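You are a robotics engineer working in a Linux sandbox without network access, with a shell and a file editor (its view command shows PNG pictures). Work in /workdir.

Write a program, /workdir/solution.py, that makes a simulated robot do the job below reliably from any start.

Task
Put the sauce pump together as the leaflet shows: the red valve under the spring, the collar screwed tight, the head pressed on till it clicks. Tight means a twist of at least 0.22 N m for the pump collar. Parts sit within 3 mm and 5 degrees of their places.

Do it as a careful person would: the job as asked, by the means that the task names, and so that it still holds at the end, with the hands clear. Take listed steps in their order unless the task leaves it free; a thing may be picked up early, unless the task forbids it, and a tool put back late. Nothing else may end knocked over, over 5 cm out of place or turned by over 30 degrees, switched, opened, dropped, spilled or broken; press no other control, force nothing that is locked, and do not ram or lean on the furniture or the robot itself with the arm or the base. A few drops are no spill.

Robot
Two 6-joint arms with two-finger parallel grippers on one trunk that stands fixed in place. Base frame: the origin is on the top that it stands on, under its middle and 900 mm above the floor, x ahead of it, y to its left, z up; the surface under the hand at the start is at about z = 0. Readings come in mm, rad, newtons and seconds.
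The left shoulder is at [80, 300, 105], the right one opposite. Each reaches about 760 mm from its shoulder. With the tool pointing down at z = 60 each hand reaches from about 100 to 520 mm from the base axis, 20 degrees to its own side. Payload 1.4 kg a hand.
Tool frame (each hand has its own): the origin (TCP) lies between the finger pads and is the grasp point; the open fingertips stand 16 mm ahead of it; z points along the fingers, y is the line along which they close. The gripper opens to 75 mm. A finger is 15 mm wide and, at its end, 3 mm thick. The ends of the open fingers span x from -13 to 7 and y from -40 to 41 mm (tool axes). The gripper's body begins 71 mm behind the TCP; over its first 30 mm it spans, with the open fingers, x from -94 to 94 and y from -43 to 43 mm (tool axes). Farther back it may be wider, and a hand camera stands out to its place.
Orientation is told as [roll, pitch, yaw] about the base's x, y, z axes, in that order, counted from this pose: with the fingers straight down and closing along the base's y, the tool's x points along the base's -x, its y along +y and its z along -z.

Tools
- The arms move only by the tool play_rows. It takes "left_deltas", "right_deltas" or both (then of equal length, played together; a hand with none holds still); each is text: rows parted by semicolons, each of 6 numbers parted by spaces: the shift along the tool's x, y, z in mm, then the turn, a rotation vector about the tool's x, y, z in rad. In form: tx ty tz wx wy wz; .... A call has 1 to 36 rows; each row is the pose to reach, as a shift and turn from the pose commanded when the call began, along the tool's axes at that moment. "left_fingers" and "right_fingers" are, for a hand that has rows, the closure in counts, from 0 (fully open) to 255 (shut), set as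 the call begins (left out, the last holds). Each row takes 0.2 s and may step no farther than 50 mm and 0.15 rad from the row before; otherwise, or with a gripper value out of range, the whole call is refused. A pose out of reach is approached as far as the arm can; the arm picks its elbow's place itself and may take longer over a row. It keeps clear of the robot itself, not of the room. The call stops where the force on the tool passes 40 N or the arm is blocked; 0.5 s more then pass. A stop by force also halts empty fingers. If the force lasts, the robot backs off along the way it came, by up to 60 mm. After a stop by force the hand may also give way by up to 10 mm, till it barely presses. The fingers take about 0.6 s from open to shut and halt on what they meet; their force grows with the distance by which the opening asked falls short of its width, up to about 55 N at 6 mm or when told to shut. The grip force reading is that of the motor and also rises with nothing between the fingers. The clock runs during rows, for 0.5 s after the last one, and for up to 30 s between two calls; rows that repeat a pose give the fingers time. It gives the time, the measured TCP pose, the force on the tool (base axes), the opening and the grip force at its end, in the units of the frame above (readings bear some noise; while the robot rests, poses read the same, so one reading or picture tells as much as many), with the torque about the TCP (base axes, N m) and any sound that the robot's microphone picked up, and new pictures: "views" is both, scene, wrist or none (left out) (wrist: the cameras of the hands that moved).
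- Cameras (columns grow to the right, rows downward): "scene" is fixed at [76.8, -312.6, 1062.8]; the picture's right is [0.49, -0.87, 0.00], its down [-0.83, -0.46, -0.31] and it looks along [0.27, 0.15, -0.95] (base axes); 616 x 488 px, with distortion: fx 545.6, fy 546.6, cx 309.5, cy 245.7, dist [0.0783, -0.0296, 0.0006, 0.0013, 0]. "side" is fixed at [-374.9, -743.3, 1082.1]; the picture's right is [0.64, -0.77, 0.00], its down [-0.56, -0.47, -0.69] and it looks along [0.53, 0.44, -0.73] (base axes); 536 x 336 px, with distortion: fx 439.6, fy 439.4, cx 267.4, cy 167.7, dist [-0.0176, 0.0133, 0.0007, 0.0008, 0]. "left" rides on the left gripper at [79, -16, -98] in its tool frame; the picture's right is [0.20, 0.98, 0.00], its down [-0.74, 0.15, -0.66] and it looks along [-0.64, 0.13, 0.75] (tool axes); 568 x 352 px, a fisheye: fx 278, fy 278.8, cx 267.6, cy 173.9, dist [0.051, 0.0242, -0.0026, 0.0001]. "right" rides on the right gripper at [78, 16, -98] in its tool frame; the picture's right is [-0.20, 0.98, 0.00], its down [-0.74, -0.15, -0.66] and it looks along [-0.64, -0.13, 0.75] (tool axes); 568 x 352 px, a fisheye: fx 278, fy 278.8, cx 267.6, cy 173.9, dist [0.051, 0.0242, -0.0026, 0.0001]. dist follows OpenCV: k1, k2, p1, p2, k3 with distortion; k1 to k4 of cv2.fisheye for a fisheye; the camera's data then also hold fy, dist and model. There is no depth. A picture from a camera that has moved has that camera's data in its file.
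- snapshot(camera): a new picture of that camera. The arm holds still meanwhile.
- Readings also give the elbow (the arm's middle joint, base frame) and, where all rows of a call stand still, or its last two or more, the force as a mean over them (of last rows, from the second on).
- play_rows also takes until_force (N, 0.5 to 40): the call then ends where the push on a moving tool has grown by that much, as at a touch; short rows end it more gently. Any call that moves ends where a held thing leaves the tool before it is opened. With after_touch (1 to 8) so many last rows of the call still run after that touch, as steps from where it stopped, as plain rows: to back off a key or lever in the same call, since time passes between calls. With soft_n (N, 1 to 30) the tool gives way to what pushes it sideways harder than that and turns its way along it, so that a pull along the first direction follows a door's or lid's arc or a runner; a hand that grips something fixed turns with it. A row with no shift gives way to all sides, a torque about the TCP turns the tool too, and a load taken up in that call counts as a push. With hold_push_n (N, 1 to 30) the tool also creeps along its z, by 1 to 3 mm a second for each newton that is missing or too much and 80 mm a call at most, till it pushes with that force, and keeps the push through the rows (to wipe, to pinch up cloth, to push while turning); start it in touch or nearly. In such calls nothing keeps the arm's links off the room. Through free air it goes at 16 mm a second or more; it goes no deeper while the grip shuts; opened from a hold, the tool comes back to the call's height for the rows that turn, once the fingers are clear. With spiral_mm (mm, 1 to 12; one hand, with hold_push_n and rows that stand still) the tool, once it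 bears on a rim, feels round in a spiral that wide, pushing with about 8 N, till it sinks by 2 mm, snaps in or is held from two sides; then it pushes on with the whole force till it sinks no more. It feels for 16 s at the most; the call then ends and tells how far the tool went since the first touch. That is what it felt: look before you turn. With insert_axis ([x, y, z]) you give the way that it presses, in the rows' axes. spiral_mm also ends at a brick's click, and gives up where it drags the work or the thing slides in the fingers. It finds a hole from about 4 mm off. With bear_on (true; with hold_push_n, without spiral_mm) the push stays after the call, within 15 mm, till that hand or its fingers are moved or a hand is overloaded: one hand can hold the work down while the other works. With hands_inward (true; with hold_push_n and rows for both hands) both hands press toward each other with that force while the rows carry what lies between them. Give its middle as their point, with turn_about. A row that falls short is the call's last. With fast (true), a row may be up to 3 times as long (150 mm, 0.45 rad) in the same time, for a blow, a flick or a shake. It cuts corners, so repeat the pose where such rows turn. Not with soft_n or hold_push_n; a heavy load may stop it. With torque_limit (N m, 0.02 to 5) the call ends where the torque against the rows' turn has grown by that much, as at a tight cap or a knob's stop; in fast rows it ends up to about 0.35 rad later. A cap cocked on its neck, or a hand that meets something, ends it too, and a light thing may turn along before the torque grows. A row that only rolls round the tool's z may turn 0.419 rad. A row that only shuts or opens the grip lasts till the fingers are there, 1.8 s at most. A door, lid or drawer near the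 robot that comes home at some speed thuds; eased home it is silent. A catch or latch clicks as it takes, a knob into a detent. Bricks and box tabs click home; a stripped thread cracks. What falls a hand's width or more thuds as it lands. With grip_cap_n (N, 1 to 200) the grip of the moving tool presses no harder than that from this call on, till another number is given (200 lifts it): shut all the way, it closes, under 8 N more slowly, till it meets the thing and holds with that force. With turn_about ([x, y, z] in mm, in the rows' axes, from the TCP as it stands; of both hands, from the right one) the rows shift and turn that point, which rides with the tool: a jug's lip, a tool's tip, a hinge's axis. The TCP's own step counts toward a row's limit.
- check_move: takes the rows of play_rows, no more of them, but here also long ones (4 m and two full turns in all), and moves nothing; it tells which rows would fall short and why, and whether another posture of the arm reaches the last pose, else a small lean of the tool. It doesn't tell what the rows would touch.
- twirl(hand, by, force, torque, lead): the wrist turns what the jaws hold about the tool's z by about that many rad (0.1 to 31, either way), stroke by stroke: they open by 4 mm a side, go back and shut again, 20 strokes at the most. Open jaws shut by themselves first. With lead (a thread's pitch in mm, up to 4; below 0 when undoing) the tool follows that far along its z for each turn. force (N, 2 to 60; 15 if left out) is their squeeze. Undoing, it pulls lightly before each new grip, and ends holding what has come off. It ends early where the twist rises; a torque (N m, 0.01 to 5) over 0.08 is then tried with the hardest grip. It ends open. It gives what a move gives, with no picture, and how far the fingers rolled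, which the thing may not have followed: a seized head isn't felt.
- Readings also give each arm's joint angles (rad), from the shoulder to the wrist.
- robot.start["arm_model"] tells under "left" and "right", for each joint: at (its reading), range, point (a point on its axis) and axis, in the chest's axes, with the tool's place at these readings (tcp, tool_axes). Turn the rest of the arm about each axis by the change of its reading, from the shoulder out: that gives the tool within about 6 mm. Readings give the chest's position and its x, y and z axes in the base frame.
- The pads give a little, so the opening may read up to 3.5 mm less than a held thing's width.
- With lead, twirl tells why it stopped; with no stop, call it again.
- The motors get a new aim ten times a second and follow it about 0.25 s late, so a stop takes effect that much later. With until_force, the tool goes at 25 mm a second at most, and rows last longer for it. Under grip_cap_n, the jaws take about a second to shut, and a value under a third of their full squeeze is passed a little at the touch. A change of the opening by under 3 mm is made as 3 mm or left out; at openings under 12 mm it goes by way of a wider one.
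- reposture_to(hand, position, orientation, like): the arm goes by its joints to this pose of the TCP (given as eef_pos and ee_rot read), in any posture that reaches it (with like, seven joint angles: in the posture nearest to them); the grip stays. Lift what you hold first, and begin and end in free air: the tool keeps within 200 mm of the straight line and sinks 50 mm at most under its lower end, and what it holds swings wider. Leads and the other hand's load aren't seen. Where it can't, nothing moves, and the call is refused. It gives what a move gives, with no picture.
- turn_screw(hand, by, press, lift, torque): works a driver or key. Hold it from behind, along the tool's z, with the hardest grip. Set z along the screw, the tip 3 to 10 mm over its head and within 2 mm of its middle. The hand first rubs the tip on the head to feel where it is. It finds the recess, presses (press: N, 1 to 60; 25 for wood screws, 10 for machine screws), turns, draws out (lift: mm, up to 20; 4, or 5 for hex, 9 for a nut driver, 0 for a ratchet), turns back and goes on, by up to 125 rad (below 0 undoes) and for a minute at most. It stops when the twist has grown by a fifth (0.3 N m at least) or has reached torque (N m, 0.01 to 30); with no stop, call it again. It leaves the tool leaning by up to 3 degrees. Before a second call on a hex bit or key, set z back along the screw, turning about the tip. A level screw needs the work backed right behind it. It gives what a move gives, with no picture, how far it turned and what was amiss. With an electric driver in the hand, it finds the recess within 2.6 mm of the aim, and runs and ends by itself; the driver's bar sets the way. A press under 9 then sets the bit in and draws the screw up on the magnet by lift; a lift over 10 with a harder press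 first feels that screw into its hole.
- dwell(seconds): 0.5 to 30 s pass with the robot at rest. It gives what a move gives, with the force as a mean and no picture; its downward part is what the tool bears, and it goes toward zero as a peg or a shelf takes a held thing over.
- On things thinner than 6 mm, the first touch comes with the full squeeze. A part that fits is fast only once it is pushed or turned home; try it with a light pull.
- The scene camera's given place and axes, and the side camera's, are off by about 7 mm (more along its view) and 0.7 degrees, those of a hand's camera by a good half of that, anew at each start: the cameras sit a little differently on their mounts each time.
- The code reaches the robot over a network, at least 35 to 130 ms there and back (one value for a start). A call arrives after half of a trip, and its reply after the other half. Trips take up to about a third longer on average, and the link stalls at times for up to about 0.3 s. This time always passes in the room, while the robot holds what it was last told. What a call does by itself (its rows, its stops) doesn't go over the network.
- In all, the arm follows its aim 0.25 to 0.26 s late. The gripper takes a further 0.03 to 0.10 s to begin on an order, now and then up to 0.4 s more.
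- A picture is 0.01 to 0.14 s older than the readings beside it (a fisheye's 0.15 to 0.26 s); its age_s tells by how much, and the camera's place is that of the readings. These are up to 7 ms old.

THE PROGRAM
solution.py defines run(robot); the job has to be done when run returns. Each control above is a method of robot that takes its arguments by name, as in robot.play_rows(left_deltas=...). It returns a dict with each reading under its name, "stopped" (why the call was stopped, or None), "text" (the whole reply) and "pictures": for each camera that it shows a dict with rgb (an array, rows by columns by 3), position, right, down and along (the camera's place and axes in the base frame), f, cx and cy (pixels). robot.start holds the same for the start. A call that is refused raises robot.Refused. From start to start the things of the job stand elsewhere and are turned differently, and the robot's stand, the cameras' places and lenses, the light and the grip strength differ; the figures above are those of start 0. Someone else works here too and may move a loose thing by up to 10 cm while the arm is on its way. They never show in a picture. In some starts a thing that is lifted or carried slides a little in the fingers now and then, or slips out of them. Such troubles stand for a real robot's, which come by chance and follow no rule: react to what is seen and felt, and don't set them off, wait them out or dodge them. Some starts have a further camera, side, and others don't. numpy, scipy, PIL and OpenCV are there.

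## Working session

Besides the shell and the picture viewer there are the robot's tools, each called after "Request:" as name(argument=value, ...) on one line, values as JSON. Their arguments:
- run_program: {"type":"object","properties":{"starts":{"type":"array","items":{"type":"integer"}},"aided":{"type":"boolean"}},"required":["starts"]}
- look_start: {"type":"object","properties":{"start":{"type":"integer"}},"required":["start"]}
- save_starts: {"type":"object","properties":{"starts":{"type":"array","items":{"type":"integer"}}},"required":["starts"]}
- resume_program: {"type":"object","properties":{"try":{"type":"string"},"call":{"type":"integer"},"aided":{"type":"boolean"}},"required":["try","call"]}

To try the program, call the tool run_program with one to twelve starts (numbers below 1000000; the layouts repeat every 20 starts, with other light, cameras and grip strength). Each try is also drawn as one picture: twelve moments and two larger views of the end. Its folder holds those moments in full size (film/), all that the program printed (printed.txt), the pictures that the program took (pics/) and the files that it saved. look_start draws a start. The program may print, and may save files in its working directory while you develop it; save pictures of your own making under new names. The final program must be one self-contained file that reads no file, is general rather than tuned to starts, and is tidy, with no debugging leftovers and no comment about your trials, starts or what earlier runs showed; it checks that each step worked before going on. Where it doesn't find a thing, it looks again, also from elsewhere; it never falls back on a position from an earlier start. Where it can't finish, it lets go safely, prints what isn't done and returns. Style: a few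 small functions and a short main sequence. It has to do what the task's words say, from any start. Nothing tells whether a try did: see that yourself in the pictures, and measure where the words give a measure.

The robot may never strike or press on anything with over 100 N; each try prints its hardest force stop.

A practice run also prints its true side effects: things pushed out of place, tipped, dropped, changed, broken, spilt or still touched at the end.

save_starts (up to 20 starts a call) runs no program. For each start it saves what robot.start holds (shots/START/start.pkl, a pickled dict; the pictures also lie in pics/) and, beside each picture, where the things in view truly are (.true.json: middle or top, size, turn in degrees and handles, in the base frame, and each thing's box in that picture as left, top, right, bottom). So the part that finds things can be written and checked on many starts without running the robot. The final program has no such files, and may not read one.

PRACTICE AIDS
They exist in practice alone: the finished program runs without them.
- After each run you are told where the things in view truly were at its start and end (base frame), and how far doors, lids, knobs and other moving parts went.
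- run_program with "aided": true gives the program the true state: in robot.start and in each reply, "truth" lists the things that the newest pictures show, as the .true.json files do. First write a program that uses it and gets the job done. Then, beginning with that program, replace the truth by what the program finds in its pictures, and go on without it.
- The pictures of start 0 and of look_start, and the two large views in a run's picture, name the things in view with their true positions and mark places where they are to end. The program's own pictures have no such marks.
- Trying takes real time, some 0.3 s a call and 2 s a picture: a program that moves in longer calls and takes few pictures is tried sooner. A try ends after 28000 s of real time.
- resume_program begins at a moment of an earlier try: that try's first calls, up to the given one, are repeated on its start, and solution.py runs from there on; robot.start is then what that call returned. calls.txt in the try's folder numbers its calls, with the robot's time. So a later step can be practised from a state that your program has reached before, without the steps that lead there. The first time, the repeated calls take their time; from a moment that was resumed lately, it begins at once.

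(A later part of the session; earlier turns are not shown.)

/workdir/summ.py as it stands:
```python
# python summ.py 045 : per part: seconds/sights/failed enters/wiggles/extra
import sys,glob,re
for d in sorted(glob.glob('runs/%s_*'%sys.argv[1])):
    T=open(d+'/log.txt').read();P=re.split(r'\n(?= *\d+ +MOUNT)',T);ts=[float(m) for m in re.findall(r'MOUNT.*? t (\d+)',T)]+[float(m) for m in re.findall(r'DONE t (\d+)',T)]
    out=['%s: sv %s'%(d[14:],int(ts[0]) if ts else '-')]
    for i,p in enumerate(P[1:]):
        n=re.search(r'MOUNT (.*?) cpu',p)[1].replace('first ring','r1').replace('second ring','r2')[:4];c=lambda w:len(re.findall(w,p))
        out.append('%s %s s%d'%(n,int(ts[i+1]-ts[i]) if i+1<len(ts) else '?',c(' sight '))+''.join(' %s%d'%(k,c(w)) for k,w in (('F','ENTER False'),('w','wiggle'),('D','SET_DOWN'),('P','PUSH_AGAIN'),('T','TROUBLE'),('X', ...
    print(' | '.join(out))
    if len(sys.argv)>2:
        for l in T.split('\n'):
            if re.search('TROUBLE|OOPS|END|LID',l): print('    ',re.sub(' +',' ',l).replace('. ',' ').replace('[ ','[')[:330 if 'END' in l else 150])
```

Request:
run_program(starts=[212,204,209,200,201,202,205,211,214,217], aided=true)

```text
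start 212: the program ran to its end; ended at 1454 s after 782 calls; force stops 0; side effects: pump lid is still touched; picture: runs/048_start212/film.png
truly, at the start (base frame, mm): sauce crock middle [191.0, -205.0, 60.0], turned 85.0 degrees; crock lid middle [275.0, 108.0, 25.0], turned -22.0 degrees; pump barrel middle [321.0, -33.0, 60.0], turned 81.0 degrees; foot valve middle [496.0, 134.0, 8.0], turned -56.0 degrees; return spring middle [500.0, -31.0, 9.0], turned -96.0 degrees; pump plunger middle [410.0, -195.0, 60.0], turned -90.0 degrees; portion ring middle [302.0, -232.0, 18.0], turned 13.0 degrees; portion ring middle [313.0, -284.0, 18.0], turned 144.0 degrees; pump collar middle [353.0, -96.0, 25.0], turned 11.0 degrees; pump head middle [444.0, -321.0, 24.0], turned 34.0 degrees; roasted bean jar middle [410.0, 300.0, 50.0], turned -90.0 degrees; cup of grounds middle [370.0, 430.0, 33.0], turned -90.0 degrees; print key middle [593.0, -210.0, 79.0], slid to -0.0 (shut 0.0, open 3.0); probe thermometer middle [249.0, 393.0, 9.0], turned -100.0 degrees; sauce pump leaflet middle [636.0, 173.0, 133.0], turned -83.0 degrees; pump drying board middle [335.0, -70.0, 14.0], turned -90.0 degrees
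truly, at the end (base frame, mm): sauce crock middle [190.0, -207.0, 60.0], turned 86.0 degrees; crock lid middle [179.0, -207.0, 116.0], turned -94.0 degrees; pump barrel middle [184.0, -208.0, 91.0], turned 74.0 degrees; foot valve middle [175.0, -208.0, 139.0], turned -120.0 degrees; return spring middle [500.0, -31.0, 9.0], turned -96.0 degrees; pump plunger middle [410.0, -195.0, 60.0], turned -90.0 degrees; portion ring middle [302.0, -232.0, 18.0], turned 13.0 degrees; portion ring middle [313.0, -284.0, 18.0], turned 144.0 degrees; pump collar middle [353.0, -96.0, 25.0], turned 11.0 degrees; pump head middle [444.0, -321.0, 24.0], turned 34.0 degrees; pump drying board middle [335.0, -70.0, 14.0], turned -90.0 degrees; print key middle [593.0, -210.0, 79.0], slid to -0.0 (shut 0.0, open 3.0); label printer middle [610.0, -170.0, 51.0], turned -90.0 degrees; label printer cover middle [661.0, -170.0, 91.0], turned to -0.0 degrees (shut 0.0, open 95.0); teal t-shirt middle [98.0, 684.0, 32.0], its own corners (two of the hem, then the upper outer ends) [[19.0, 679.0, 1.0], [91.0, 689.0, 1.0], [148.0, 586.0, 1.0], [43.0, 761.0, 1.0]], the middle of its top edge [182.0, 662.0, 5.0], 20% lying open; sauce pump leaflet middle [636.0, 173.0, 133.0], turned -83.0 degrees
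truly, parts that move: print key slides from 0 (shut) to 3 (open) mm: -0 at the start, -0 to -0 on the way, -0 at the end; label printer cover turns from 0 (shut) to 95 (open) degrees: -0 at the start, -0 to -0 on the way, -0 at the end; sealer jaw turns from -24 (shut) to 0 (open) degrees: -24 at the start, -24 to -24 on the way, -24 at the end; grinder crank turns from 0 (shut) to 360 (open) degrees: -0 at the start, -0 to -0 on the way, -0 at the end; sealer timer dial turns from 0 (shut) to 100 (open) degrees: 0 at the start, 0 to 0 on the way, 0 at the end
The lid is in its place.
The barrel is in its place.
Looking again, as the other hand cannot watch the pump.
Looking again, as the other hand cannot watch the pump.
Looking again, as the other hand cannot watch the pump.
Looking again, as the other hand cannot watch the pump.
Looking again, as the other hand cannot watch the pump.
Looking again, as the other hand cannot watch the pump.
The valve is in its place.
Looking again, as the right arm was stopped on its way.
OOPS ['File "solution 12 run', 'h_main 19 run', 'g_work 411 mount', 'g_work 397 persist'] KeyboardInterrupt: too many troubles

start 204: the program ran to its end; ended at 1923 s after 1025 calls; force stops 0; side effects: none; picture: runs/048_start204/film.png
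truly, at the start (base frame, mm): sauce crock middle [274.0, -208.0, 62.0], turned -117.0 degrees; crock lid middle [236.0, 59.0, 25.0], turned 16.0 degrees; pump barrel middle [499.0, 118.0, 33.0], turned -104.0 degrees; foot valve middle [345.0, -25.0, 20.0], turned 112.0 degrees; return spring middle [432.0, -296.0, 35.0], turned 152.0 degrees; pump plunger middle [405.0, -256.0, 60.0], turned -89.0 degrees; portion ring middle [394.0, -433.0, 18.0], turned 128.0 degrees; portion ring middle [418.0, -217.0, 18.0], turned -79.0 degrees; pump collar middle [424.0, -71.0, 25.0], turned 60.0 degrees; pump head middle [283.0, -368.0, 24.0], turned -173.0 degrees; roasted bean jar middle [410.0, 250.0, 50.0], turned -90.0 degrees; cup of grounds middle [370.0, 380.0, 33.0], turned -90.0 degrees; print key middle [593.0, -260.0, 79.0], slid to -0.0 (shut 0.0, open 3.0); probe thermometer middle [249.0, 343.0, 9.0], turned -100.0 degrees; pump drying board middle [328.0, -132.0, 14.0], turned -89.0 degrees; label printer middle [610.0, -220.0, 51.0], turned -90.0 degrees
truly, at the end (base frame, mm): sauce crock middle [278.0, -208.0, 62.0], turned -117.0 degrees; crock lid middle [278.0, -208.0, 119.0], turned -26.0 degrees; pump barrel middle [278.0, -208.0, 94.0], turned 168.0 degrees; foot valve middle [278.0, -208.0, 60.0], turned 116.0 degrees; return spring middle [278.0, -210.0, 91.0], turned 110.0 degrees; pump plunger middle [278.0, -208.0, 161.0], turned -136.0 degrees; portion ring middle [278.0, -208.0, 152.0], turned 102.0 degrees; portion ring middle [278.0, -208.0, 164.0], turned 34.0 degrees; pump collar middle [278.0, -208.0, 133.0], turned 38.0 degrees; pump head middle [256.0, -198.0, 212.0], turned -117.0 degrees; teal t-shirt middle [98.0, 634.0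, 32.0], its own corners (two of the hem, then the upper outer ends) [[19.0, 629.0, 1.0], [91.0, 639.0, 1.0], [148.0, 536.0, 1.0], [43.0, 711.0, 1.0]], the middle of its top edge [182.0, 612.0, 5.0], 20% lying open; bench brush middle [250.0, 570.0, 7.0], turned -82.0 degrees; probe thermometer middle [249.0, 343.0, 9.0], turned -100.0 degrees; sample pouch middle [320.0, -630.0, 6.0]; sample pouch middle [320.0, -745.0, 6.0]; cup of grounds middle [370.0, 380.0, 33.0], turned -90.0 degrees
truly, parts that move: print key slides from 0 (shut) to 3 (open) mm: -0 at the start, -0 to -0 on the way, -0 at the end; label printer cover turns from 0 (shut) to 95 (open) degrees: -0 at the start, -0 to -0 on the way, -0 at the end; sealer jaw turns from -24 (shut) to 0 (open) degrees: -24 at the start, -24 to -24 on the way, -24 at the end; grinder crank turns from 0 (shut) to 360 (open) degrees: -0 at the start, -0 to -0 on the way, -0 at the end; sealer timer dial turns from 0 (shut) to 100 (open) degrees: 0 at the start, 0 to 0 on the way, 0 at the end
The lid is in its place.
The barrel is in its place.
The valve is in its place.
The spring is in its place.
The plunger is in its place.
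The collar is in its place.
The first ring is in its place.
Looking again, as the second ring is not where it was.
The second ring is in its place.
The head is in its place.
The pump is together.

start 209: the program ran to its end; ended at 1904 s after 1186 calls; force stops 0; side effects: none; picture: runs/048_start209/film.png
truly, at the start (base frame, mm): sauce crock middle [279.0, -126.0, 62.0], turned 98.0 degrees; crock lid middle [210.0, 187.0, 25.0], turned 94.0 degrees; pump barrel middle [500.0, 1.0, 44.0], turned -59.0 degrees; foot valve middle [459.0, 87.0, 20.0], turned 144.0 degrees; return spring middle [428.0, -90.0, 35.0], turned 1.0 degrees; pump plunger middle [410.0, -190.0, 60.0], turned -90.0 degrees; portion ring middle [394.0, -237.0, 18.0], turned 63.0 degrees; portion ring middle [483.0, -261.0, 12.0], turned 87.0 degrees; pump collar middle [456.0, -342.0, 25.0], turned 58.0 degrees; pump head middle [218.0, -276.0, 24.0], turned -146.0 degrees; roasted bean jar middle [410.0, 300.0, 50.0], turned -90.0 degrees; cup of grounds middle [370.0, 430.0, 33.0], turned -90.0 degrees; print key middle [593.0, -210.0, 79.0], slid to -0.0 (shut 0.0, open 3.0); probe thermometer middle [249.0, 393.0, 9.0], turned -100.0 degrees; sauce pump leaflet middle [615.0, 162.0, 133.0], turned -93.0 degrees; pump drying board middle [335.0, -66.0, 14.0], turned -90.0 degrees
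truly, at the end (base frame, mm): sauce crock middle [281.0, -127.0, 62.0], turned 98.0 degrees; crock lid middle [282.0, -126.0, 119.0], turned 8.0 degrees; pump barrel middle [282.0, -127.0, 94.0], turned -8.0 degrees; return spring middle [283.0, -127.0, 91.0], turned -16.0 degrees; pump plunger middle [281.0, -127.0, 161.0], turned -125.0 degrees; portion ring middle [282.0, -126.0, 152.0], turned 25.0 degrees; portion ring middle [282.0, -126.0, 164.0], turned 82.0 degrees; pump collar middle [282.0, -126.0, 133.0], turned 86.0 degrees; pump head middle [304.0, -121.0, 214.0], turned 104.0 degrees; teal t-shirt middle [98.0, 684.0, 32.0], its own corners (two of the hem, then the upper outer ends) [[19.0, 679.0, 1.0], [91.0, 689.0, 1.0], [148.0, 586.0, 1.0], [43.0, 761.0, 1.0]], the middle of its top edge [182.0, 662.0, 5.0], 20% lying open; bench brush middle [250.0, 620.0, 7.0], turned -82.0 degrees; probe thermometer middle [249.0, 393.0, 9.0], turned -100.0 degrees; sample pouch middle [320.0, -580.0, 6.0]; sample pouch middle [320.0, -695.0, 6.0]; cup of grounds middle [370.0, 430.0, 33.0], turned -90.0 degrees; new lot bean jar middle [420.0, 680.0, 50.0], turned -90.0 degrees
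truly, parts that move: print key slides from 0 (shut) to 3 (open) mm: -0 at the start, -0 to -0 on the way, -0 at the end; label printer cover turns from 0 (shut) to 95 (open) degrees: -0 at the start, -0 to -0 on the way, -0 at the end; sealer jaw turns from -24 (shut) to 0 (open) degrees: -24 at the start, -24 to -24 on the way, -24 at the end; grinder crank turns from 0 (shut) to 360 (open) degrees: -0 at the start, -0 to -0 on the way, -0 at the end; sealer timer dial turns from 0 (shut) to 100 (open) degrees: 0 at the start, 0 to 0 on the way, 0 at the end
The lid is in its place.
The barrel is in its place.
Looking again, as the valve slipped out of the fingers.
The valve is in its place.
Looking again, as the spring is not in the fingers as it should be.
The spring is in its place.
The plunger is in its place.
The collar is in its place.
The first ring is in its place.
The second ring is in its place.
The head is in its place.
The pump is together.

start 200: the program ran to its end; ended at 2704 s after 1385 calls; force stops 0; side effects: none; picture: runs/048_start200/film.png
truly, at the start (base frame, mm): sauce crock middle [231.0, -177.0, 62.0], turned 142.0 degrees; crock lid middle [196.0, 52.0, 25.0], turned -110.0 degrees; pump barrel middle [390.0, -32.0, 60.0], turned -131.0 degrees; foot valve middle [451.0, 67.0, 8.0], turned -56.0 degrees; return spring middle [399.0, -411.0, 35.0], turned 125.0 degrees; pump plunger middle [360.0, -295.0, 60.0], turned -90.0 degrees; portion ring middle [378.0, -461.0, 18.0], turned -32.0 degrees; portion ring middle [328.0, -412.0, 18.0], turned -130.0 degrees; pump collar middle [408.0, -189.0, 25.0], turned 128.0 degrees; pump head middle [181.0, -395.0, 24.0], turned -146.0 degrees; cup of grounds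 middle [320.0, 330.0, 33.0], turned -90.0 degrees; roasted bean jar middle [360.0, 200.0, 50.0], turned -90.0 degrees; print key middle [543.0, -310.0, 79.0], slid to -0.0 (shut 0.0, open 3.0); label printer middle [560.0, -270.0, 51.0], turned -90.0 degrees; pump drying board middle [285.0, -170.0, 14.0], turned -90.0 degrees; label printer cover middle [611.0, -270.0, 91.0], turned to -0.0 degrees (shut 0.0, open 95.0)
truly, at the end (base frame, mm): sauce crock middle [228.0, -177.0, 62.0], turned 147.0 degrees; crock lid middle [238.0, -161.0, 125.0], turned -157.0 degrees; pump barrel middle [239.0, -162.0, 100.0], turned 141.0 degrees; foot valve middle [239.0, -162.0, 66.0], turned -158.0 degrees; return spring middle [238.0, -162.0, 97.0], turned 132.0 degrees; pump plunger middle [238.0, -162.0, 167.0], turned 143.0 degrees; portion ring middle [238.0, -161.0, 158.0], turned 18.0 degrees; portion ring middle [238.0, -162.0, 170.0], turned 154.0 degrees; pump collar middle [238.0, -161.0, 139.0], turned 5.0 degrees; pump head middle [255.0, -178.0, 219.0], turned 45.0 degrees; grinder crank middle [520.0, 501.0, 159.0], turned to -0.0 degrees (shut 0.0, open 360.0); sample pouch middle [270.0, -680.0, 6.0]; sample pouch middle [270.0, -795.0, 6.0]; cup of grounds middle [320.0, 330.0, 33.0], turned -90.0 degrees; roasted bean jar middle [360.0, 200.0, 50.0], turned -90.0 degrees; new lot bean jar middle [370.0, 580.0, 50.0], turned -90.0 degrees
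truly, parts that move: print key slides from 0 (shut) to 3 (open) mm: -0 at the start, -0 to -0 on the way, -0 at the end; label printer cover turns from 0 (shut) to 95 (open) degrees: -0 at the start, -0 to -0 on the way, -0 at the end; grinder crank turns from 0 (shut) to 360 (open) degrees: -0 at the start, -0 to -0 on the way, -0 at the end; sealer jaw turns from -24 (shut) to 0 (open) degrees: -24 at the start, -24 to -24 on the way, -24 at the end; sealer timer dial turns from 0 (shut) to 100 (open) degrees: 0 at the start, 0 to 0 on the way, 0 at the end
The lid is in its place.
The barrel is in its place.
The valve is in its place.
The spring is in its place.
The plunger is in its place.
The collar is in its place.
The first ring is in its place.
The second ring is in its place.
Looking again, as a place is out of the left arm's reach.
Looking again, as a place is out of the left arm's reach.
Looking again, as the pump is not where it was.
Looking again, as the pump is not where it was.
Looking again, as the pump is not where it was.
Looking again, as the pump is not where it was.
OOPS ['f_job 93 look_round', 'f_job 83 take_post', 'a_core 333 swing', 'a_core 310 play', 'a_core 461 call'] KeyboardInterrupt: out of time

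start 201: the program ran to its end; ended at 1675 s after 963 calls; force stops 0; side effects: none; picture: runs/048_start201/film.png
truly, at the start (base frame, mm): sauce crock middle [310.0, -70.0, 62.0], turned -90.0 degrees; crock lid middle [277.0, 113.0, 25.0], turned -86.0 degrees; pump barrel middle [453.0, 190.0, 60.0], turned 104.0 degrees; foot valve middle [323.0, 203.0, 20.0], turned 2.0 degrees; return spring middle [409.0, -47.0, 35.0], turned 174.0 degrees; pump plunger middle [410.0, -195.0, 60.0], turned -90.0 degrees; portion ring middle [213.0, -163.0, 18.0], turned 48.0 degrees; portion ring middle [327.0, -393.0, 12.0], turned -178.0 degrees; pump collar middle [295.0, -227.0, 25.0], turned 14.0 degrees; pump head middle [445.0, -368.0, 24.0], turned 44.0 degrees; roasted bean jar middle [410.0, 300.0, 50.0], turned -90.0 degrees; cup of grounds middle [370.0, 430.0, 33.0], turned -90.0 degrees; print key middle [593.0, -210.0, 79.0], slid to -0.0 (shut 0.0, open 3.0); probe thermometer middle [249.0, 393.0, 9.0], turned -100.0 degrees; sauce pump leaflet middle [603.0, 157.0, 133.0], turned -87.0 degrees; pump drying board middle [335.0, -70.0, 14.0], turned -90.0 degrees
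truly, at the end (base frame, mm): sauce crock middle [313.0, -70.0, 62.0], turned -90.0 degrees; crock lid middle [313.0, -71.0, 119.0], turned -90.0 degrees; pump barrel middle [314.0, -71.0, 94.0], turned 29.0 degrees; foot valve middle [314.0, -71.0, 60.0], turned -88.0 degrees; return spring middle [314.0, -71.0, 91.0], turned -120.0 degrees; pump plunger middle [314.0, -71.0, 161.0], turned -120.0 degrees; portion ring middle [314.0, -71.0, 152.0], turned 78.0 degrees; portion ring middle [314.0, -71.0, 164.0], turned -106.0 degrees; pump collar middle [313.0, -71.0, 133.0], turned -39.0 degrees; pump head middle [289.0, -70.0, 211.0], turned -91.0 degrees; teal t-shirt middle [98.0, 684.0, 32.0], its own corners (two of the hem, then the upper outer ends) [[19.0, 679.0, 1.0], [91.0, 689.0, 1.0], [148.0, 586.0, 1.0], [43.0, 761.0, 1.0]], the middle of its top edge [182.0, 662.0, 5.0], 20% lying open; bench brush middle [250.0, 620.0, 7.0], turned -82.0 degrees; sample pouch middle [320.0, -580.0, 6.0]; probe thermometer middle [249.0, 393.0, 9.0], turned -100.0 degrees; sample pouch middle [320.0, -695.0, 6.0]; cup of grounds middle [370.0, 430.0, 33.0], turned -90.0 degrees
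truly, parts that move: print key slides from 0 (shut) to 3 (open) mm: -0 at the start, -0 to -0 on the way, -0 at the end; label printer cover turns from 0 (shut) to 95 (open) degrees: -0 at the start, -0 to -0 on the way, -0 at the end; sealer jaw turns from -24 (shut) to 0 (open) degrees: -24 at the start, -24 to -24 on the way, -24 at the end; grinder crank turns from 0 (shut) to 360 (open) degrees: -0 at the start, -0 to -0 on the way, -0 at the end; sealer timer dial turns from 0 (shut) to 100 (open) degrees: 0 at the start, 0 to 0 on the way, 0 at the end
The lid is in its place.
The barrel is in its place.
The valve is in its place.
The spring is in its place.
The plunger is in its place.
The collar is in its place.
The first ring is in its place.
The second ring is in its place.
The head is in its place.
The pump is together.

start 202: the program ran to its end; ended at 2196 s after 1352 calls; force stops 0; side effects: none; picture: runs/048_start202/film.png
truly, at the start (base frame, mm): sauce crock middle [236.0, 4.0, 62.0], turned -17.0 degrees; crock lid middle [217.0, 285.0, 25.0], turned -119.0 degrees; pump barrel middle [343.0, 290.0, 60.0], turned 28.0 degrees; foot valve middle [413.0, 249.0, 20.0], turned 77.0 degrees; return spring middle [433.0, -102.0, 35.0], turned -26.0 degrees; pump plunger middle [387.0, -110.0, 60.0], turned -90.0 degrees; portion ring middle [344.0, -66.0, 18.0], turned 148.0 degrees; portion ring middle [456.0, 117.0, 12.0], turned -89.0 degrees; pump collar middle [223.0, -131.0, 25.0], turned 99.0 degrees; pump head middle [415.0, -4.0, 24.0], turned -142.0 degrees; roasted bean jar middle [410.0, 400.0, 50.0], turned -90.0 degrees; sauce pump leaflet middle [605.0, 282.0, 133.0], turned -87.0 degrees; sample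 pouch middle [320.0, -480.0, 6.0]; cup of grounds middle [370.0, 530.0, 33.0], turned -90.0 degrees; sealer jaw middle [640.0, -401.0, 160.0], turned to -24.0 degrees (shut -24.0, open 0.0); print key middle [593.0, -110.0, 79.0], slid to -0.0 (shut 0.0, open 3.0)
truly, at the end (base frame, mm): sauce crock middle [237.0, 6.0, 62.0], turned -18.0 degrees; crock lid middle [238.0, 7.0, 119.0], turned -108.0 degrees; pump barrel middle [238.0, 7.0, 94.0], turned -63.0 degrees; foot valve middle [238.0, 7.0, 90.0], turned -27.0 degrees; return spring middle [299.0, 93.0, 21.0], turned 175.0 degrees; pump plunger middle [237.0, 7.0, 146.0], turned -134.0 degrees; portion ring middle [238.0, 8.0, 164.0], turned 106.0 degrees; portion ring middle [238.0, 7.0, 152.0], turned -45.0 degrees; pump collar middle [238.0, 7.0, 133.0], turned 4.0 degrees; pump head middle [231.0, -15.0, 197.0], turned -16.0 degrees; teal t-shirt middle [98.0, 784.0, 32.0], its own corners (two of the hem, then the upper outer ends) [[19.0, 779.0, 1.0], [91.0, 789.0, 1.0], [148.0, 686.0, 1.0], [43.0, 861.0, 1.0]], the middle of its top edge [182.0, 762.0, 5.0], 20% lying open; probe thermometer middle [249.0, 493.0, 9.0], turned -100.0 degrees; sample pouch middle [320.0, -595.0, 6.0]; bench brush middle [250.0, 720.0, 7.0], turned -82.0 degrees; sample pouch middle [320.0, -480.0, 6.0]; cup of grounds middle [370.0, 530.0, 33.0], turned -90.0 degrees
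truly, parts that move: sealer jaw turns from -24 (shut) to 0 (open) degrees: -24 at the start, -24 to -24 on the way, -24 at the end; print key slides from 0 (shut) to 3 (open) mm: -0 at the start, -0 to -0 on the way, -0 at the end; label printer cover turns from 0 (shut) to 95 (open) degrees: -0 at the start, -0 to -0 on the way, -0 at the end; grinder crank turns from 0 (shut) to 360 (open) degrees: -0 at the start, -0 to -0 on the way, -0 at the end; sealer timer dial turns from 0 (shut) to 100 (open) degrees: 0 at the start, 0 to 0 on the way, 0 at the end
The lid is in its place.
The barrel is in its place.
The valve is in its place.
The spring is in its place.
The plunger is in its place.
The collar is in its place.
The first ring is in its place.
The second ring is in its place.
Stopping, as the head would not go into its place. Not done: head.

start 205: the program ran to its end; ended at 1634 s after 890 calls; force stops 0; side effects: none; picture: runs/048_start205/film.png
truly, at the start (base frame, mm): sauce crock middle [351.0, -259.0, 62.0], turned 98.0 degrees; crock lid middle [260.0, -6.0, 25.0], turned 177.0 degrees; pump barrel middle [421.0, 13.0, 60.0], turned 70.0 degrees; foot valve middle [404.0, -157.0, 20.0], turned 112.0 degrees; return spring middle [387.0, -417.0, 35.0], turned 109.0 degrees; pump plunger middle [406.0, -350.0, 60.0], turned -92.0 degrees; portion ring middle [202.0, -389.0, 18.0], turned -78.0 degrees; portion ring middle [407.0, -522.0, 18.0], turned 159.0 degrees; pump collar middle [229.0, -332.0, 25.0], turned -103.0 degrees; pump head middle [469.0, -348.0, 22.0], turned -24.0 degrees; roasted bean jar middle [410.0, 150.0, 50.0], turned -90.0 degrees; cup of grounds middle [370.0, 280.0, 33.0], turned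 -90.0 degrees; probe thermometer middle [249.0, 243.0, 9.0], turned -100.0 degrees; sample pouch middle [320.0, -730.0, 6.0]; grinder crank middle [570.0, 451.0, 159.0], turned to -0.0 degrees (shut 0.0, open 360.0); bench brush middle [250.0, 470.0, 7.0], turned -82.0 degrees
truly, at the end (base frame, mm): sauce crock middle [354.0, -258.0, 62.0], turned 98.0 degrees; crock lid middle [355.0, -258.0, 119.0], turned 98.0 degrees; pump barrel middle [355.0, -259.0, 94.0], turned 17.0 degrees; foot valve middle [355.0, -258.0, 60.0], turned -165.0 degrees; return spring middle [355.0, -257.0, 91.0], turned 120.0 degrees; pump plunger middle [355.0, -258.0, 161.0], turned -122.0 degrees; portion ring middle [354.0, -258.0, 152.0], turned 38.0 degrees; portion ring middle [354.0, -258.0, 164.0], turned 169.0 degrees; pump collar middle [355.0, -258.0, 133.0], turned -30.0 degrees; pump head middle [377.0, -252.0, 214.0], turned 107.0 degrees; teal t-shirt middle [98.0, 534.0, 32.0], its own corners (two of the hem, then the upper outer ends) [[19.0, 529.0, 1.0], [91.0, 539.0, 1.0], [148.0, 436.0, 1.0], [43.0, 611.0, 1.0]], the middle of its top edge [182.0, 512.0, 5.0], 20% lying open; bench brush middle [250.0, 470.0, 7.0], turned -82.0 degrees; probe thermometer middle [249.0, 243.0, 9.0], turned -100.0 degrees; sample pouch middle [320.0, -730.0, 6.0]; new lot bean jar middle [420.0, 530.0, 50.0], turned -90.0 degrees
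truly, parts that move: grinder crank turns from 0 (shut) to 360 (open) degrees: -0 at the start, -0 to -0 on the way, -0 at the end; print key slides from 0 (shut) to 3 (open) mm: -0 at the start, -0 to -0 on the way, -0 at the end; label printer cover turns from 0 (shut) to 95 (open) degrees: -0 at the start, -0 to -0 on the way, -0 at the end; sealer jaw turns from -24 (shut) to 0 (open) degrees: -24 at the start, -24 to -24 on the way, -24 at the end
The lid is in its place.
The barrel is in its place.
The valve is in its place.
The spring is in its place.
The plunger is in its place.
The collar is in its place.
The first ring is in its place.
The second ring is in its place.
The head is in its place.
The pump is together.

start 211: the program ran to its end; ended at 1386 s after 810 calls; force stops 0; side effects: none; picture: runs/048_start211/film.png
truly, at the start (base frame, mm): sauce crock middle [346.0, -62.0, 62.0], turned 120.0 degrees; crock lid middle [243.0, 191.0, 25.0], turned 27.0 degrees; pump barrel middle [460.0, -163.0, 60.0], turned 46.0 degrees; foot valve middle [452.0, 209.0, 20.0], turned -154.0 degrees; return spring middle [361.0, -428.0, 9.0], turned -4.0 degrees; pump plunger middle [410.0, -195.0, 60.0], turned -90.0 degrees; portion ring middle [287.0, -257.0, 18.0], turned 53.0 degrees; portion ring middle [293.0, -334.0, 18.0], turned -134.0 degrees; pump collar middle [277.0, -175.0, 25.0], turned 89.0 degrees; pump head middle [197.0, -284.0, 24.0], turned -74.0 degrees; roasted bean jar middle [410.0, 301.0, 50.0], turned -89.0 degrees; cup of grounds middle [370.0, 430.0, 33.0], turned -90.0 degrees; print key middle [593.0, -210.0, 79.0], slid to -0.0 (shut 0.0, open 3.0); probe thermometer middle [249.0, 393.0,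 9.0], turned -100.0 degrees; sauce pump leaflet middle [626.0, 185.0, 133.0], turned -83.0 degrees; pump drying board middle [335.0, -70.0, 14.0], turned -90.0 degrees
truly, at the end (base frame, mm): sauce crock middle [347.0, -62.0, 62.0], turned 120.0 degrees; crock lid middle [347.0, -62.0, 119.0], turned -60.0 degrees; pump barrel middle [347.0, -62.0, 94.0], turned 76.0 degrees; foot valve middle [347.0, -62.0, 60.0], turned 100.0 degrees; return spring middle [348.0, -62.0, 91.0], turned 111.0 degrees; pump plunger middle [347.0, -62.0, 161.0], turned -59.0 degrees; portion ring middle [347.0, -62.0, 164.0], turned 126.0 degrees; portion ring middle [347.0, -62.0, 152.0], turned -30.0 degrees; pump collar middle [347.0, -62.0, 133.0], turned 36.0 degrees; pump head middle [366.0, -49.0, 214.0], turned 123.0 degrees; teal t-shirt middle [98.0, 684.0, 32.0], its own corners (two of the hem, then the upper outer ends) [[19.0, 679.0, 1.0], [91.0, 689.0, 1.0], [148.0, 586.0, 1.0], [43.0, 761.0, 1.0]], the middle of its top edge [182.0, 662.0, 5.0], 20% lying open; bench brush middle [250.0, 620.0, 7.0], turned -82.0 degrees; probe thermometer middle [249.0, 393.0, 9.0], turned -100.0 degrees; sample pouch middle [320.0, -580.0, 6.0]; sample pouch middle [320.0, -695.0, 6.0]; cup of grounds middle [370.0, 430.0, 33.0], turned -90.0 degrees
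truly, parts that move: print key slides from 0 (shut) to 3 (open) mm: -0 at the start, -0 to -0 on the way, -0 at the end; label printer cover turns from 0 (shut) to 95 (open) degrees: -0 at the start, -0 to -0 on the way, -0 at the end; sealer jaw turns from -24 (shut) to 0 (open) degrees: -24 at the start, -24 to -24 on the way, -24 at the end; grinder crank turns from 0 (shut) to 360 (open) degrees: -0 at the start, -0 to -0 on the way, -0 at the end
The lid is in its place.
The barrel is in its place.
The valve is in its place.
The spring is in its place.
The plunger is in its place.
The collar is in its place.
The first ring is in its place.
The second ring is in its place.
The head is in its place.
The pump is together.

start 214: the program ran to its end; ended at 1462 s after 920 calls; force stops 0; side effects: none; picture: runs/048_start214/film.png
truly, at the start (base frame, mm): sauce crock middle [336.0, -98.0, 62.0], turned -175.0 degrees; crock lid middle [229.0, 88.0, 25.0], turned 97.0 degrees; pump barrel middle [400.0, 122.0, 60.0], turned -46.0 degrees; foot valve middle [452.0, -203.0, 20.0], turned 51.0 degrees; return spring middle [472.0, -300.0, 35.0], turned -64.0 degrees; pump plunger middle [421.0, -253.0, 60.0], turned -90.0 degrees; portion ring middle [198.0, -353.0, 12.0], turned -97.0 degrees; portion ring middle [455.0, -405.0, 18.0], turned -165.0 degrees; pump collar middle [341.0, -223.0, 25.0], turned 77.0 degrees; pump head middle [372.0, -367.0, 24.0], turned 128.0 degrees; roasted bean jar middle [410.0, 250.0, 50.0], turned -90.0 degrees; cup of grounds middle [370.0, 380.0, 33.0], turned -90.0 degrees; print key middle [593.0, -260.0, 79.0], slid to -0.0 (shut 0.0, open 3.0); probe thermometer middle [249.0, 343.0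, 9.0], turned -100.0 degrees; pump drying board middle [346.0, -128.0, 14.0], turned -90.0 degrees; label printer middle [610.0, -220.0, 51.0], turned -90.0 degrees
truly, at the end (base frame, mm): sauce crock middle [339.0, -96.0, 62.0], turned -175.0 degrees; crock lid middle [339.0, -97.0, 119.0], turned 95.0 degrees; pump barrel middle [339.0, -97.0, 94.0], turned -59.0 degrees; foot valve middle [339.0, -97.0, 60.0], turned 42.0 degrees; return spring middle [338.0, -97.0, 91.0], turned -78.0 degrees; pump plunger middle [339.0, -97.0, 161.0], turned -117.0 degrees; portion ring middle [339.0, -97.0, 164.0], turned 57.0 degrees; portion ring middle [338.0, -97.0, 152.0], turned -66.0 degrees; pump collar middle [339.0, -97.0, 133.0], turned 43.0 degrees; pump head middle [336.0, -73.0, 213.0], turned -174.0 degrees; teal t-shirt middle [98.0, 634.0, 32.0], its own corners (two of the hem, then the upper outer ends) [[19.0, 629.0, 1.0], [91.0, 639.0, 1.0], [148.0, 536.0, 1.0], [43.0, 711.0, 1.0]], the middle of its top edge [182.0, 612.0, 5.0], 20% lying open; bench brush middle [250.0, 570.0, 7.0], turned -82.0 degrees; sample pouch middle [320.0, -630.0, 6.0]; probe thermometer middle [249.0, 343.0, 9.0], turned -100.0 degrees; sample pouch middle [320.0, -745.0, 6.0]; new lot bean jar middle [420.0, 630.0, 50.0], turned -90.0 degrees
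truly, parts that move: print key slides from 0 (shut) to 3 (open) mm: -0 at the start, -0 to -0 on the way, -0 at the end; label printer cover turns from 0 (shut) to 95 (open) degrees: -0 at the start, -0 to -0 on the way, -0 at the end; sealer jaw turns from -24 (shut) to 0 (open) degrees: -24 at the start, -24 to -24 on the way, -24 at the end; grinder crank turns from 0 (shut) to 360 (open) degrees: -0 at the start, -0 to -0 on the way, -0 at the end
The lid is in its place.
The barrel is in its place.
The valve is in its place.
The spring is in its place.
The plunger is in its place.
The collar is in its place.
The first ring is in its place.
The second ring is in its place.
The head is in its place.
The pump is together.

start 217: the program ran to its end; ended at 1454 s after 853 calls; force stops 0; side effects: none; picture: runs/048_start217/film.png
truly, at the start (base frame, mm): sauce crock middle [241.0, 35.0, 62.0], turned -68.0 degrees; crock lid middle [198.0, 260.0, 24.0], turned 80.0 degrees; pump barrel middle [455.0, 163.0, 60.0], turned 38.0 degrees; foot valve middle [491.0, 87.0, 8.0], turned -34.0 degrees; return spring middle [240.0, -64.0, 35.0], turned -144.0 degrees; pump plunger middle [410.0, -95.0, 60.0], turned -90.0 degrees; portion ring middle [422.0, 47.0, 18.0], turned 178.0 degrees; portion ring middle [355.0, -34.0, 18.0], turned -73.0 degrees; pump collar middle [258.0, -156.0, 25.0], turned -178.0 degrees; pump head middle [346.0, -251.0, 24.0], turned 74.0 degrees; roasted bean jar middle [410.0, 400.0, 50.0], turned -90.0 degrees; sauce pump leaflet middle [608.0, 290.0, 133.0], turned -90.0 degrees; sample pouch middle [320.0, -480.0, 6.0]; cup of grounds middle [370.0, 530.0, 33.0], turned -90.0 degrees; sealer jaw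 middle [640.0, -401.0, 160.0], turned to -24.0 degrees (shut -24.0, open 0.0); print key middle [593.0, -110.0, 79.0], slid to -0.0 (shut 0.0, open 3.0)
truly, at the end (base frame, mm): sauce crock middle [244.0, 34.0, 62.0], turned -69.0 degrees; crock lid middle [244.0, 34.0, 119.0], turned 21.0 degrees; pump barrel middle [245.0, 34.0, 94.0], turned -16.0 degrees; foot valve middle [245.0, 34.0, 60.0], turned -103.0 degrees; return spring middle [246.0, 34.0, 91.0], turned 148.0 degrees; pump plunger middle [244.0, 34.0, 161.0], turned -39.0 degrees; portion ring middle [245.0, 34.0, 152.0], turned 110.0 degrees; portion ring middle [245.0, 35.0, 164.0], turned -131.0 degrees; pump collar middle [244.0, 34.0, 133.0], turned 162.0 degrees; pump head middle [222.0, 25.0, 212.0], turned -69.0 degrees; teal t-shirt middle [98.0, 784.0, 32.0], its own corners (two of the hem, then the upper outer ends) [[19.0, 779.0, 1.0], [91.0, 789.0, 1.0], [148.0, 686.0, 1.0], [43.0, 861.0, 1.0]], the middle of its top edge [182.0, 762.0, 5.0], 20% lying open; probe thermometer middle [249.0, 493.0, 9.0], turned -100.0 degrees; bench brush middle [250.0, 720.0, 7.0], turned -82.0 degrees; sample pouch middle [320.0, -595.0, 6.0]; sample pouch middle [320.0, -480.0, 6.0]; cup of grounds middle [370.0, 530.0, 33.0], turned -90.0 degrees
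truly, parts that move: sealer jaw turns from -24 (shut) to 0 (open) degrees: -24 at the start, -24 to -24 on the way, -24 at the end; print key slides from 0 (shut) to 3 (open) mm: -0 at the start, -0 to -0 on the way, -0 at the end; sealer timer dial turns from 0 (shut) to 100 (open) degrees: 0 at the start, 0 to 0 on the way, 0 at the end; label printer cover turns from 0 (shut) to 95 (open) degrees: -0 at the start, -0 to -0 on the way, -0 at the end
Looking again, as the lid slipped out of the fingers.
The lid is in its place.
The barrel is in its place.
The valve is in its place.
The spring is in its place.
The plunger is in its place.
The collar is in its place.
The first ring is in its place.
The second ring is in its place.
The head is in its place.
The pump is together.
```

```bash
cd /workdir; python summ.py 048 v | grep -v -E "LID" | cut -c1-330
```

```text
200: sv 431 | lid 89 s4 | barr 132 s5 | valv 64 s4 | spri 91 s8 F1 | plun 131 s8 F1 | coll 358 s11 w4 X1 | r1 84 s3 | r2 146 s8 F1 w3 | head ? s11 w1 D2 P3 T8
     1009 TROUBLE a place is out of the left arm's reach
     1070 TROUBLE the right arm has no free way
     1070 TROUBLE the right arm has no free way
     1084 TROUBLE a place is out of the left arm's reach
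     1146 TROUBLE the pump is not where it was
     1189 TROUBLE the pump is not where it was
     1232 TROUBLE the pump is not where it was
     1275 TROUBLE the pump is not where it was
     1382 OOPS ['f_job 93 look_round', 'f_job 83 take_post', 'a_core 333 swing', 'a_core 310 play', 'a_core 461 call'] KeyboardInterrupt: out of time
     1385 END lid [10 16 100.] t0 dy-34; barrel [11 15 40.] t0 dy-6; valve [11 15 46.] t180 dy55; spring [10 15 62.] t1 dy-15; plunger [10 15 108.] t1 dy-4; collar [10 16 114.] t0 dy-142; first ring [10 16 140.] t0 dy-129; second ring [10 15 152.] t0 dy7;
201: sv 405 | lid 164 s13 F2 w5 | barr 154 s3 w1 | valv 69 s4 | spri 130 s11 F2 | plun 119 s5 | coll 289 s7 X1 | r1 70 s4 | r2 92 s5 w1 | head 172 s5 D1
      955 END lid [0 -1 94.] t0 dy0; barrel [1 -1 34.] t0 dy119; valve [1 -1 40.] t0 dy2; spring [1 -1 56.] t0 dy-30; plunger [1 -1 102.] t0 dy-30; collar [0 -1 108.] t0 dy51; first ring [1 -1 134.] t0 dy168; second ring [1 -1 146.] t0 dy-16; head [-0 -0 187.] t2 dy-1;
      963 END lid [0 -1 94.] t0 dy0; barrel [1 -1 34.] t0 dy119; valve [1 -1 40.] t0 dy2; spring [1 -1 56.] t0 dy-30; plunger [1 -1 102.] t0 dy-30; collar [0 -1 108.] t0 dy51; first ring [1 -1 134.] t0 dy168; second ring [1 -1 146.] t0 dy-16; head [-0 -0 187.] t2 dy-1;
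202: sv 422 | lid 126 s9 F1 w2 | barr 117 s4 | valv 61 s4 | spri 179 s21 F5 | plun 111 s5 | coll 355 s14 F2 w4 X1 | r1 162 s4 D1 | r2 73 s4 | head 569 s29 D1 P10 T1
     1336 TROUBLE the head would not go into its place
     1339 END lid [1 1 94.] t0 dy0; barrel [1 1 34.] t0 dy-45; valve [1 1 70.] t1 dy-9; spring [62 87 -14.] t90 dy-167; plunger [0 1 86.] t1 dy-116; collar [1 1 108.] t0 dy22; first ring [1 1 134.] t180 dy-27; second ring [1 2 146.] t0 dy124; head [1 2 173.] t2 dy2;
     1352 END lid [1 1 94.] t0 dy0; barrel [1 1 34.] t0 dy-45; valve [1 1 70.] t1 dy-9; spring [62 87 -14.] t90 dy-167; plunger [0 1 86.] t1 dy-116; collar [1 1 108.] t0 dy22; first ring [1 1 134.] t180 dy-27; second ring [1 2 146.] t0 dy124; head [1 2 173.] t2 dy2;
204: sv 301 | lid 69 s5 | barr 236 s6 D1 | valv 74 s5 | spri 77 s4 | plun 107 s3 | coll 398 s14 F1 w2 X1 | r1 93 s4 w1 | r2 337 s4 D1 T1 | head 220 s7 D1
      767 TROUBLE the second ring is not where it was
     1017 END lid [0 0 94.] t0 dy1; barrel [0 0 34.] t0 dy-75; valve [0 0 40.] t0 dy-127; spring [0 -2 56.] t0 dy-133; plunger [0 0 102.] t0 dy-19; collar [0 0 108.] t0 dy155; first ring [0 0 134.] t0 dy-141; second ring [0 0 146.] t0 dy151; head [-1 -1 188.] t2 dy0;
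     1025 END lid [0 0 94.] t0 dy1; barrel [0 0 34.] t0 dy-75; valve [0 0 40.] t0 dy-127; spring [0 -2 56.] t0 dy-133; plunger [0 0 102.] t0 dy-19; collar [0 0 108.] t0 dy155; first ring [0 0 134.] t0 dy-141; second ring [0 0 146.] t0 dy151; head [-1 -1 188.] t2 dy0;
205: sv 239 | lid 86 s4 | barr 137 s4 | valv 83 s4 | spri 81 s4 | plun 121 s4 | coll 389 s7 w1 X1 | r1 105 s5 w1 | r2 105 s4 w1 | head 277 s8 D1
      882 END lid [1 0 94.] t0 dy0; barrel [1 -1 34.] t0 dy-81; valve [1 0 40.] t0 dy97; spring [1 1 56.] t0 dy22; plunger [1 0 102.] t0 dy140; collar [1 0 108.] t0 dy-128; first ring [0 0 134.] t0 dy-60; second ring [0 0 146.] t0 dy71; head [0 -1 190.] t2 dy9;
      890 END lid [1 0 94.] t0 dy0; barrel [1 -1 34.] t0 dy-81; valve [1 0 40.] t0 dy97; spring [1 1 56.] t0 dy22; plunger [1 0 102.] t0 dy140; collar [1 0 108.] t0 dy-128; first ring [0 0 134.] t0 dy-60; second ring [0 0 146.] t0 dy71; head [0 -1 190.] t2 dy9;
209: sv 176 | lid 72 s4 | barr 201 s4 w1 D1 | valv 184 s4 T1 X1 | spri 361 s21 F5 D1 T1 | plun 116 s4 | coll 318 s9 X1 | r1 78 s5 | r2 145 s4 w1 D1 | head 242 s10 D1 P1
      264 TROUBLE the valve slipped out of the fingers
      496 TROUBLE the spring is not in the fingers as it should be
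     1178 END lid [1 1 94.] t0 dy0; barrel [1 0 34.] t0 dy-106; valve [1 0 40.] t0 dy59; spring [2 0 56.] t0 dy-114; plunger [0 0 102.] t0 dy137; collar [1 1 108.] t0 dy-12; first ring [1 1 134.] t0 dy-73; second ring [1 1 146.] t180 dy-16; head [-0 0 190.] t2 dy6;
     1186 END lid [1 1 94.] t0 dy0; barrel [1 0 34.] t0 dy-106; valve [1 0 40.] t0 dy59; spring [2 0 56.] t0 dy-114; plunger [0 0 102.] t0 dy137; collar [1 1 108.] t0 dy-12; first ring [1 1 134.] t0 dy-73; second ring [1 1 146.] t180 dy-16; head [-0 0 190.] t2 dy6;
211: sv 242 | lid 70 s3 | barr 80 s4 | valv 69 s5 | spri 144 s8 F1 D1 | plun 112 s5 | coll 302 s8 X1 | r1 86 s4 w1 | r2 96 s5 w1 | head 175 s6 D1
      802 END lid [0 0 94.] t0 dy0; barrel [0 0 34.] t0 dy-44; valve [0 0 40.] t0 dy-20; spring [1 0 56.] t180 dy-9; plunger [0 0 102.] t0 dy-179; collar [0 0 108.] t0 dy-84; first ring [0 0 134.] t0 dy-150; second ring [0 0 146.] t0 dy6; head [-1 -0 190.] t3 dy3;
      810 END lid [0 0 94.] t0 dy0; barrel [0 0 34.] t0 dy-44; valve [0 0 40.] t0 dy-20; spring [1 0 56.] t180 dy-9; plunger [0 0 102.] t0 dy-179; collar [0 0 108.] t0 dy-84; first ring [0 0 134.] t0 dy-150; second ring [0 0 146.] t0 dy6; head [-1 -0 190.] t3 dy3;
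212: sv 181 | lid 122 s9 F1 w2 | barr 144 s6 | valv 984 s5 D7 T6 | spri ? s0 T1 X1
      276 TROUBLE the other hand cannot watch the pump
      347 TROUBLE the other hand cannot watch the pump
      420 TROUBLE the other hand cannot watch the pump
      490 TROUBLE the other hand cannot watch the pump
      561 TROUBLE the other hand cannot watch the pump
      633 TROUBLE the other hand cannot watch the pump
      779 TROUBLE the right arm was stopped on its way
      779 OOPS ['File "solution 12 run', 'h_main 19 run', 'g_work 411 mount', 'g_work 397 persist'] KeyboardInterrupt: too many troubles
      782 END lid [-11 0 93.] t11 dy0; barrel [-6 -1 33.] t11 dy-12; valve [-15 -1 121.] t169 dy154; spring [310 176 -24.] t90 dy178; plunger [220 12 2.] t0 dy-176; collar [163 111 2.] t0 dy-75; first ring [112 -25 2.] t0 dy-73; second ring [123 -77 2.] t0 dy58; head [241 -94 2.] t0 dy-52;
214: sv 166 | lid 96 s5 w2 | barr 120 s4 | valv 58 s3 | spri 88 s8 F1 | plun 108 s4 | coll 371 s9 w3 X1 | r1 85 s5 w1 | r2 183 s5 D1 | head 176 s10 w2 P1
      912 END lid [0 -1 94.] t0 dy0; barrel [0 -1 34.] t0 dy116; valve [0 -1 40.] t0 dy-143; spring [-1 -1 56.] t1 dy97; plunger [0 -1 102.] t1 dy58; collar [0 -1 108.] t0 dy-142; first ring [-1 -1 134.] t0 dy109; second ring [0 -1 146.] t0 dy-128; head [-0 -1 189.] t3 dy1;
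      920 END lid [0 -1 94.] t0 dy0; barrel [0 -1 34.] t0 dy116; valve [0 -1 40.] t0 dy-143; spring [-1 -1 56.] t1 dy97; plunger [0 -1 102.] t1 dy58; collar [0 -1 108.] t0 dy-142; first ring [-1 -1 134.] t0 dy109; second ring [0 -1 146.] t0 dy-128; head [-0 -1 189.] t3 dy1;
217: sv 291 | lid 176 s4 T1 X1 | barr 113 s5 | valv 61 s4 | spri 72 s4 | plun 104 s5 | coll 311 s6 w2 X1 | r1 71 s4 | r2 72 s4 | head 173 s5 D1
      137 TROUBLE the lid slipped out of the fingers
      845 END lid [0 0 94.] t0 dy0; barrel [1 0 34.] t0 dy53; valve [1 0 40.] t180 dy-34; spring [2 0 56.] t0 dy-143; plunger [0 0 102.] t0 dy30; collar [0 0 108.] t0 dy-129; first ring [1 0 134.] t0 dy179; second ring [1 1 146.] t0 dy-62; head [0 -0 188.] t2 dy0;
      853 END lid [0 0 94.] t0 dy0; barrel [1 0 34.] t0 dy53; valve [1 0 40.] t180 dy-34; spring [2 0 56.] t0 dy-143; plunger [0 0 102.] t0 dy30; collar [0 0 108.] t0 dy-129; first ring [1 0 134.] t0 dy179; second ring [1 1 146.] t0 dy-62; head [0 -0 188.] t2 dy0;
```

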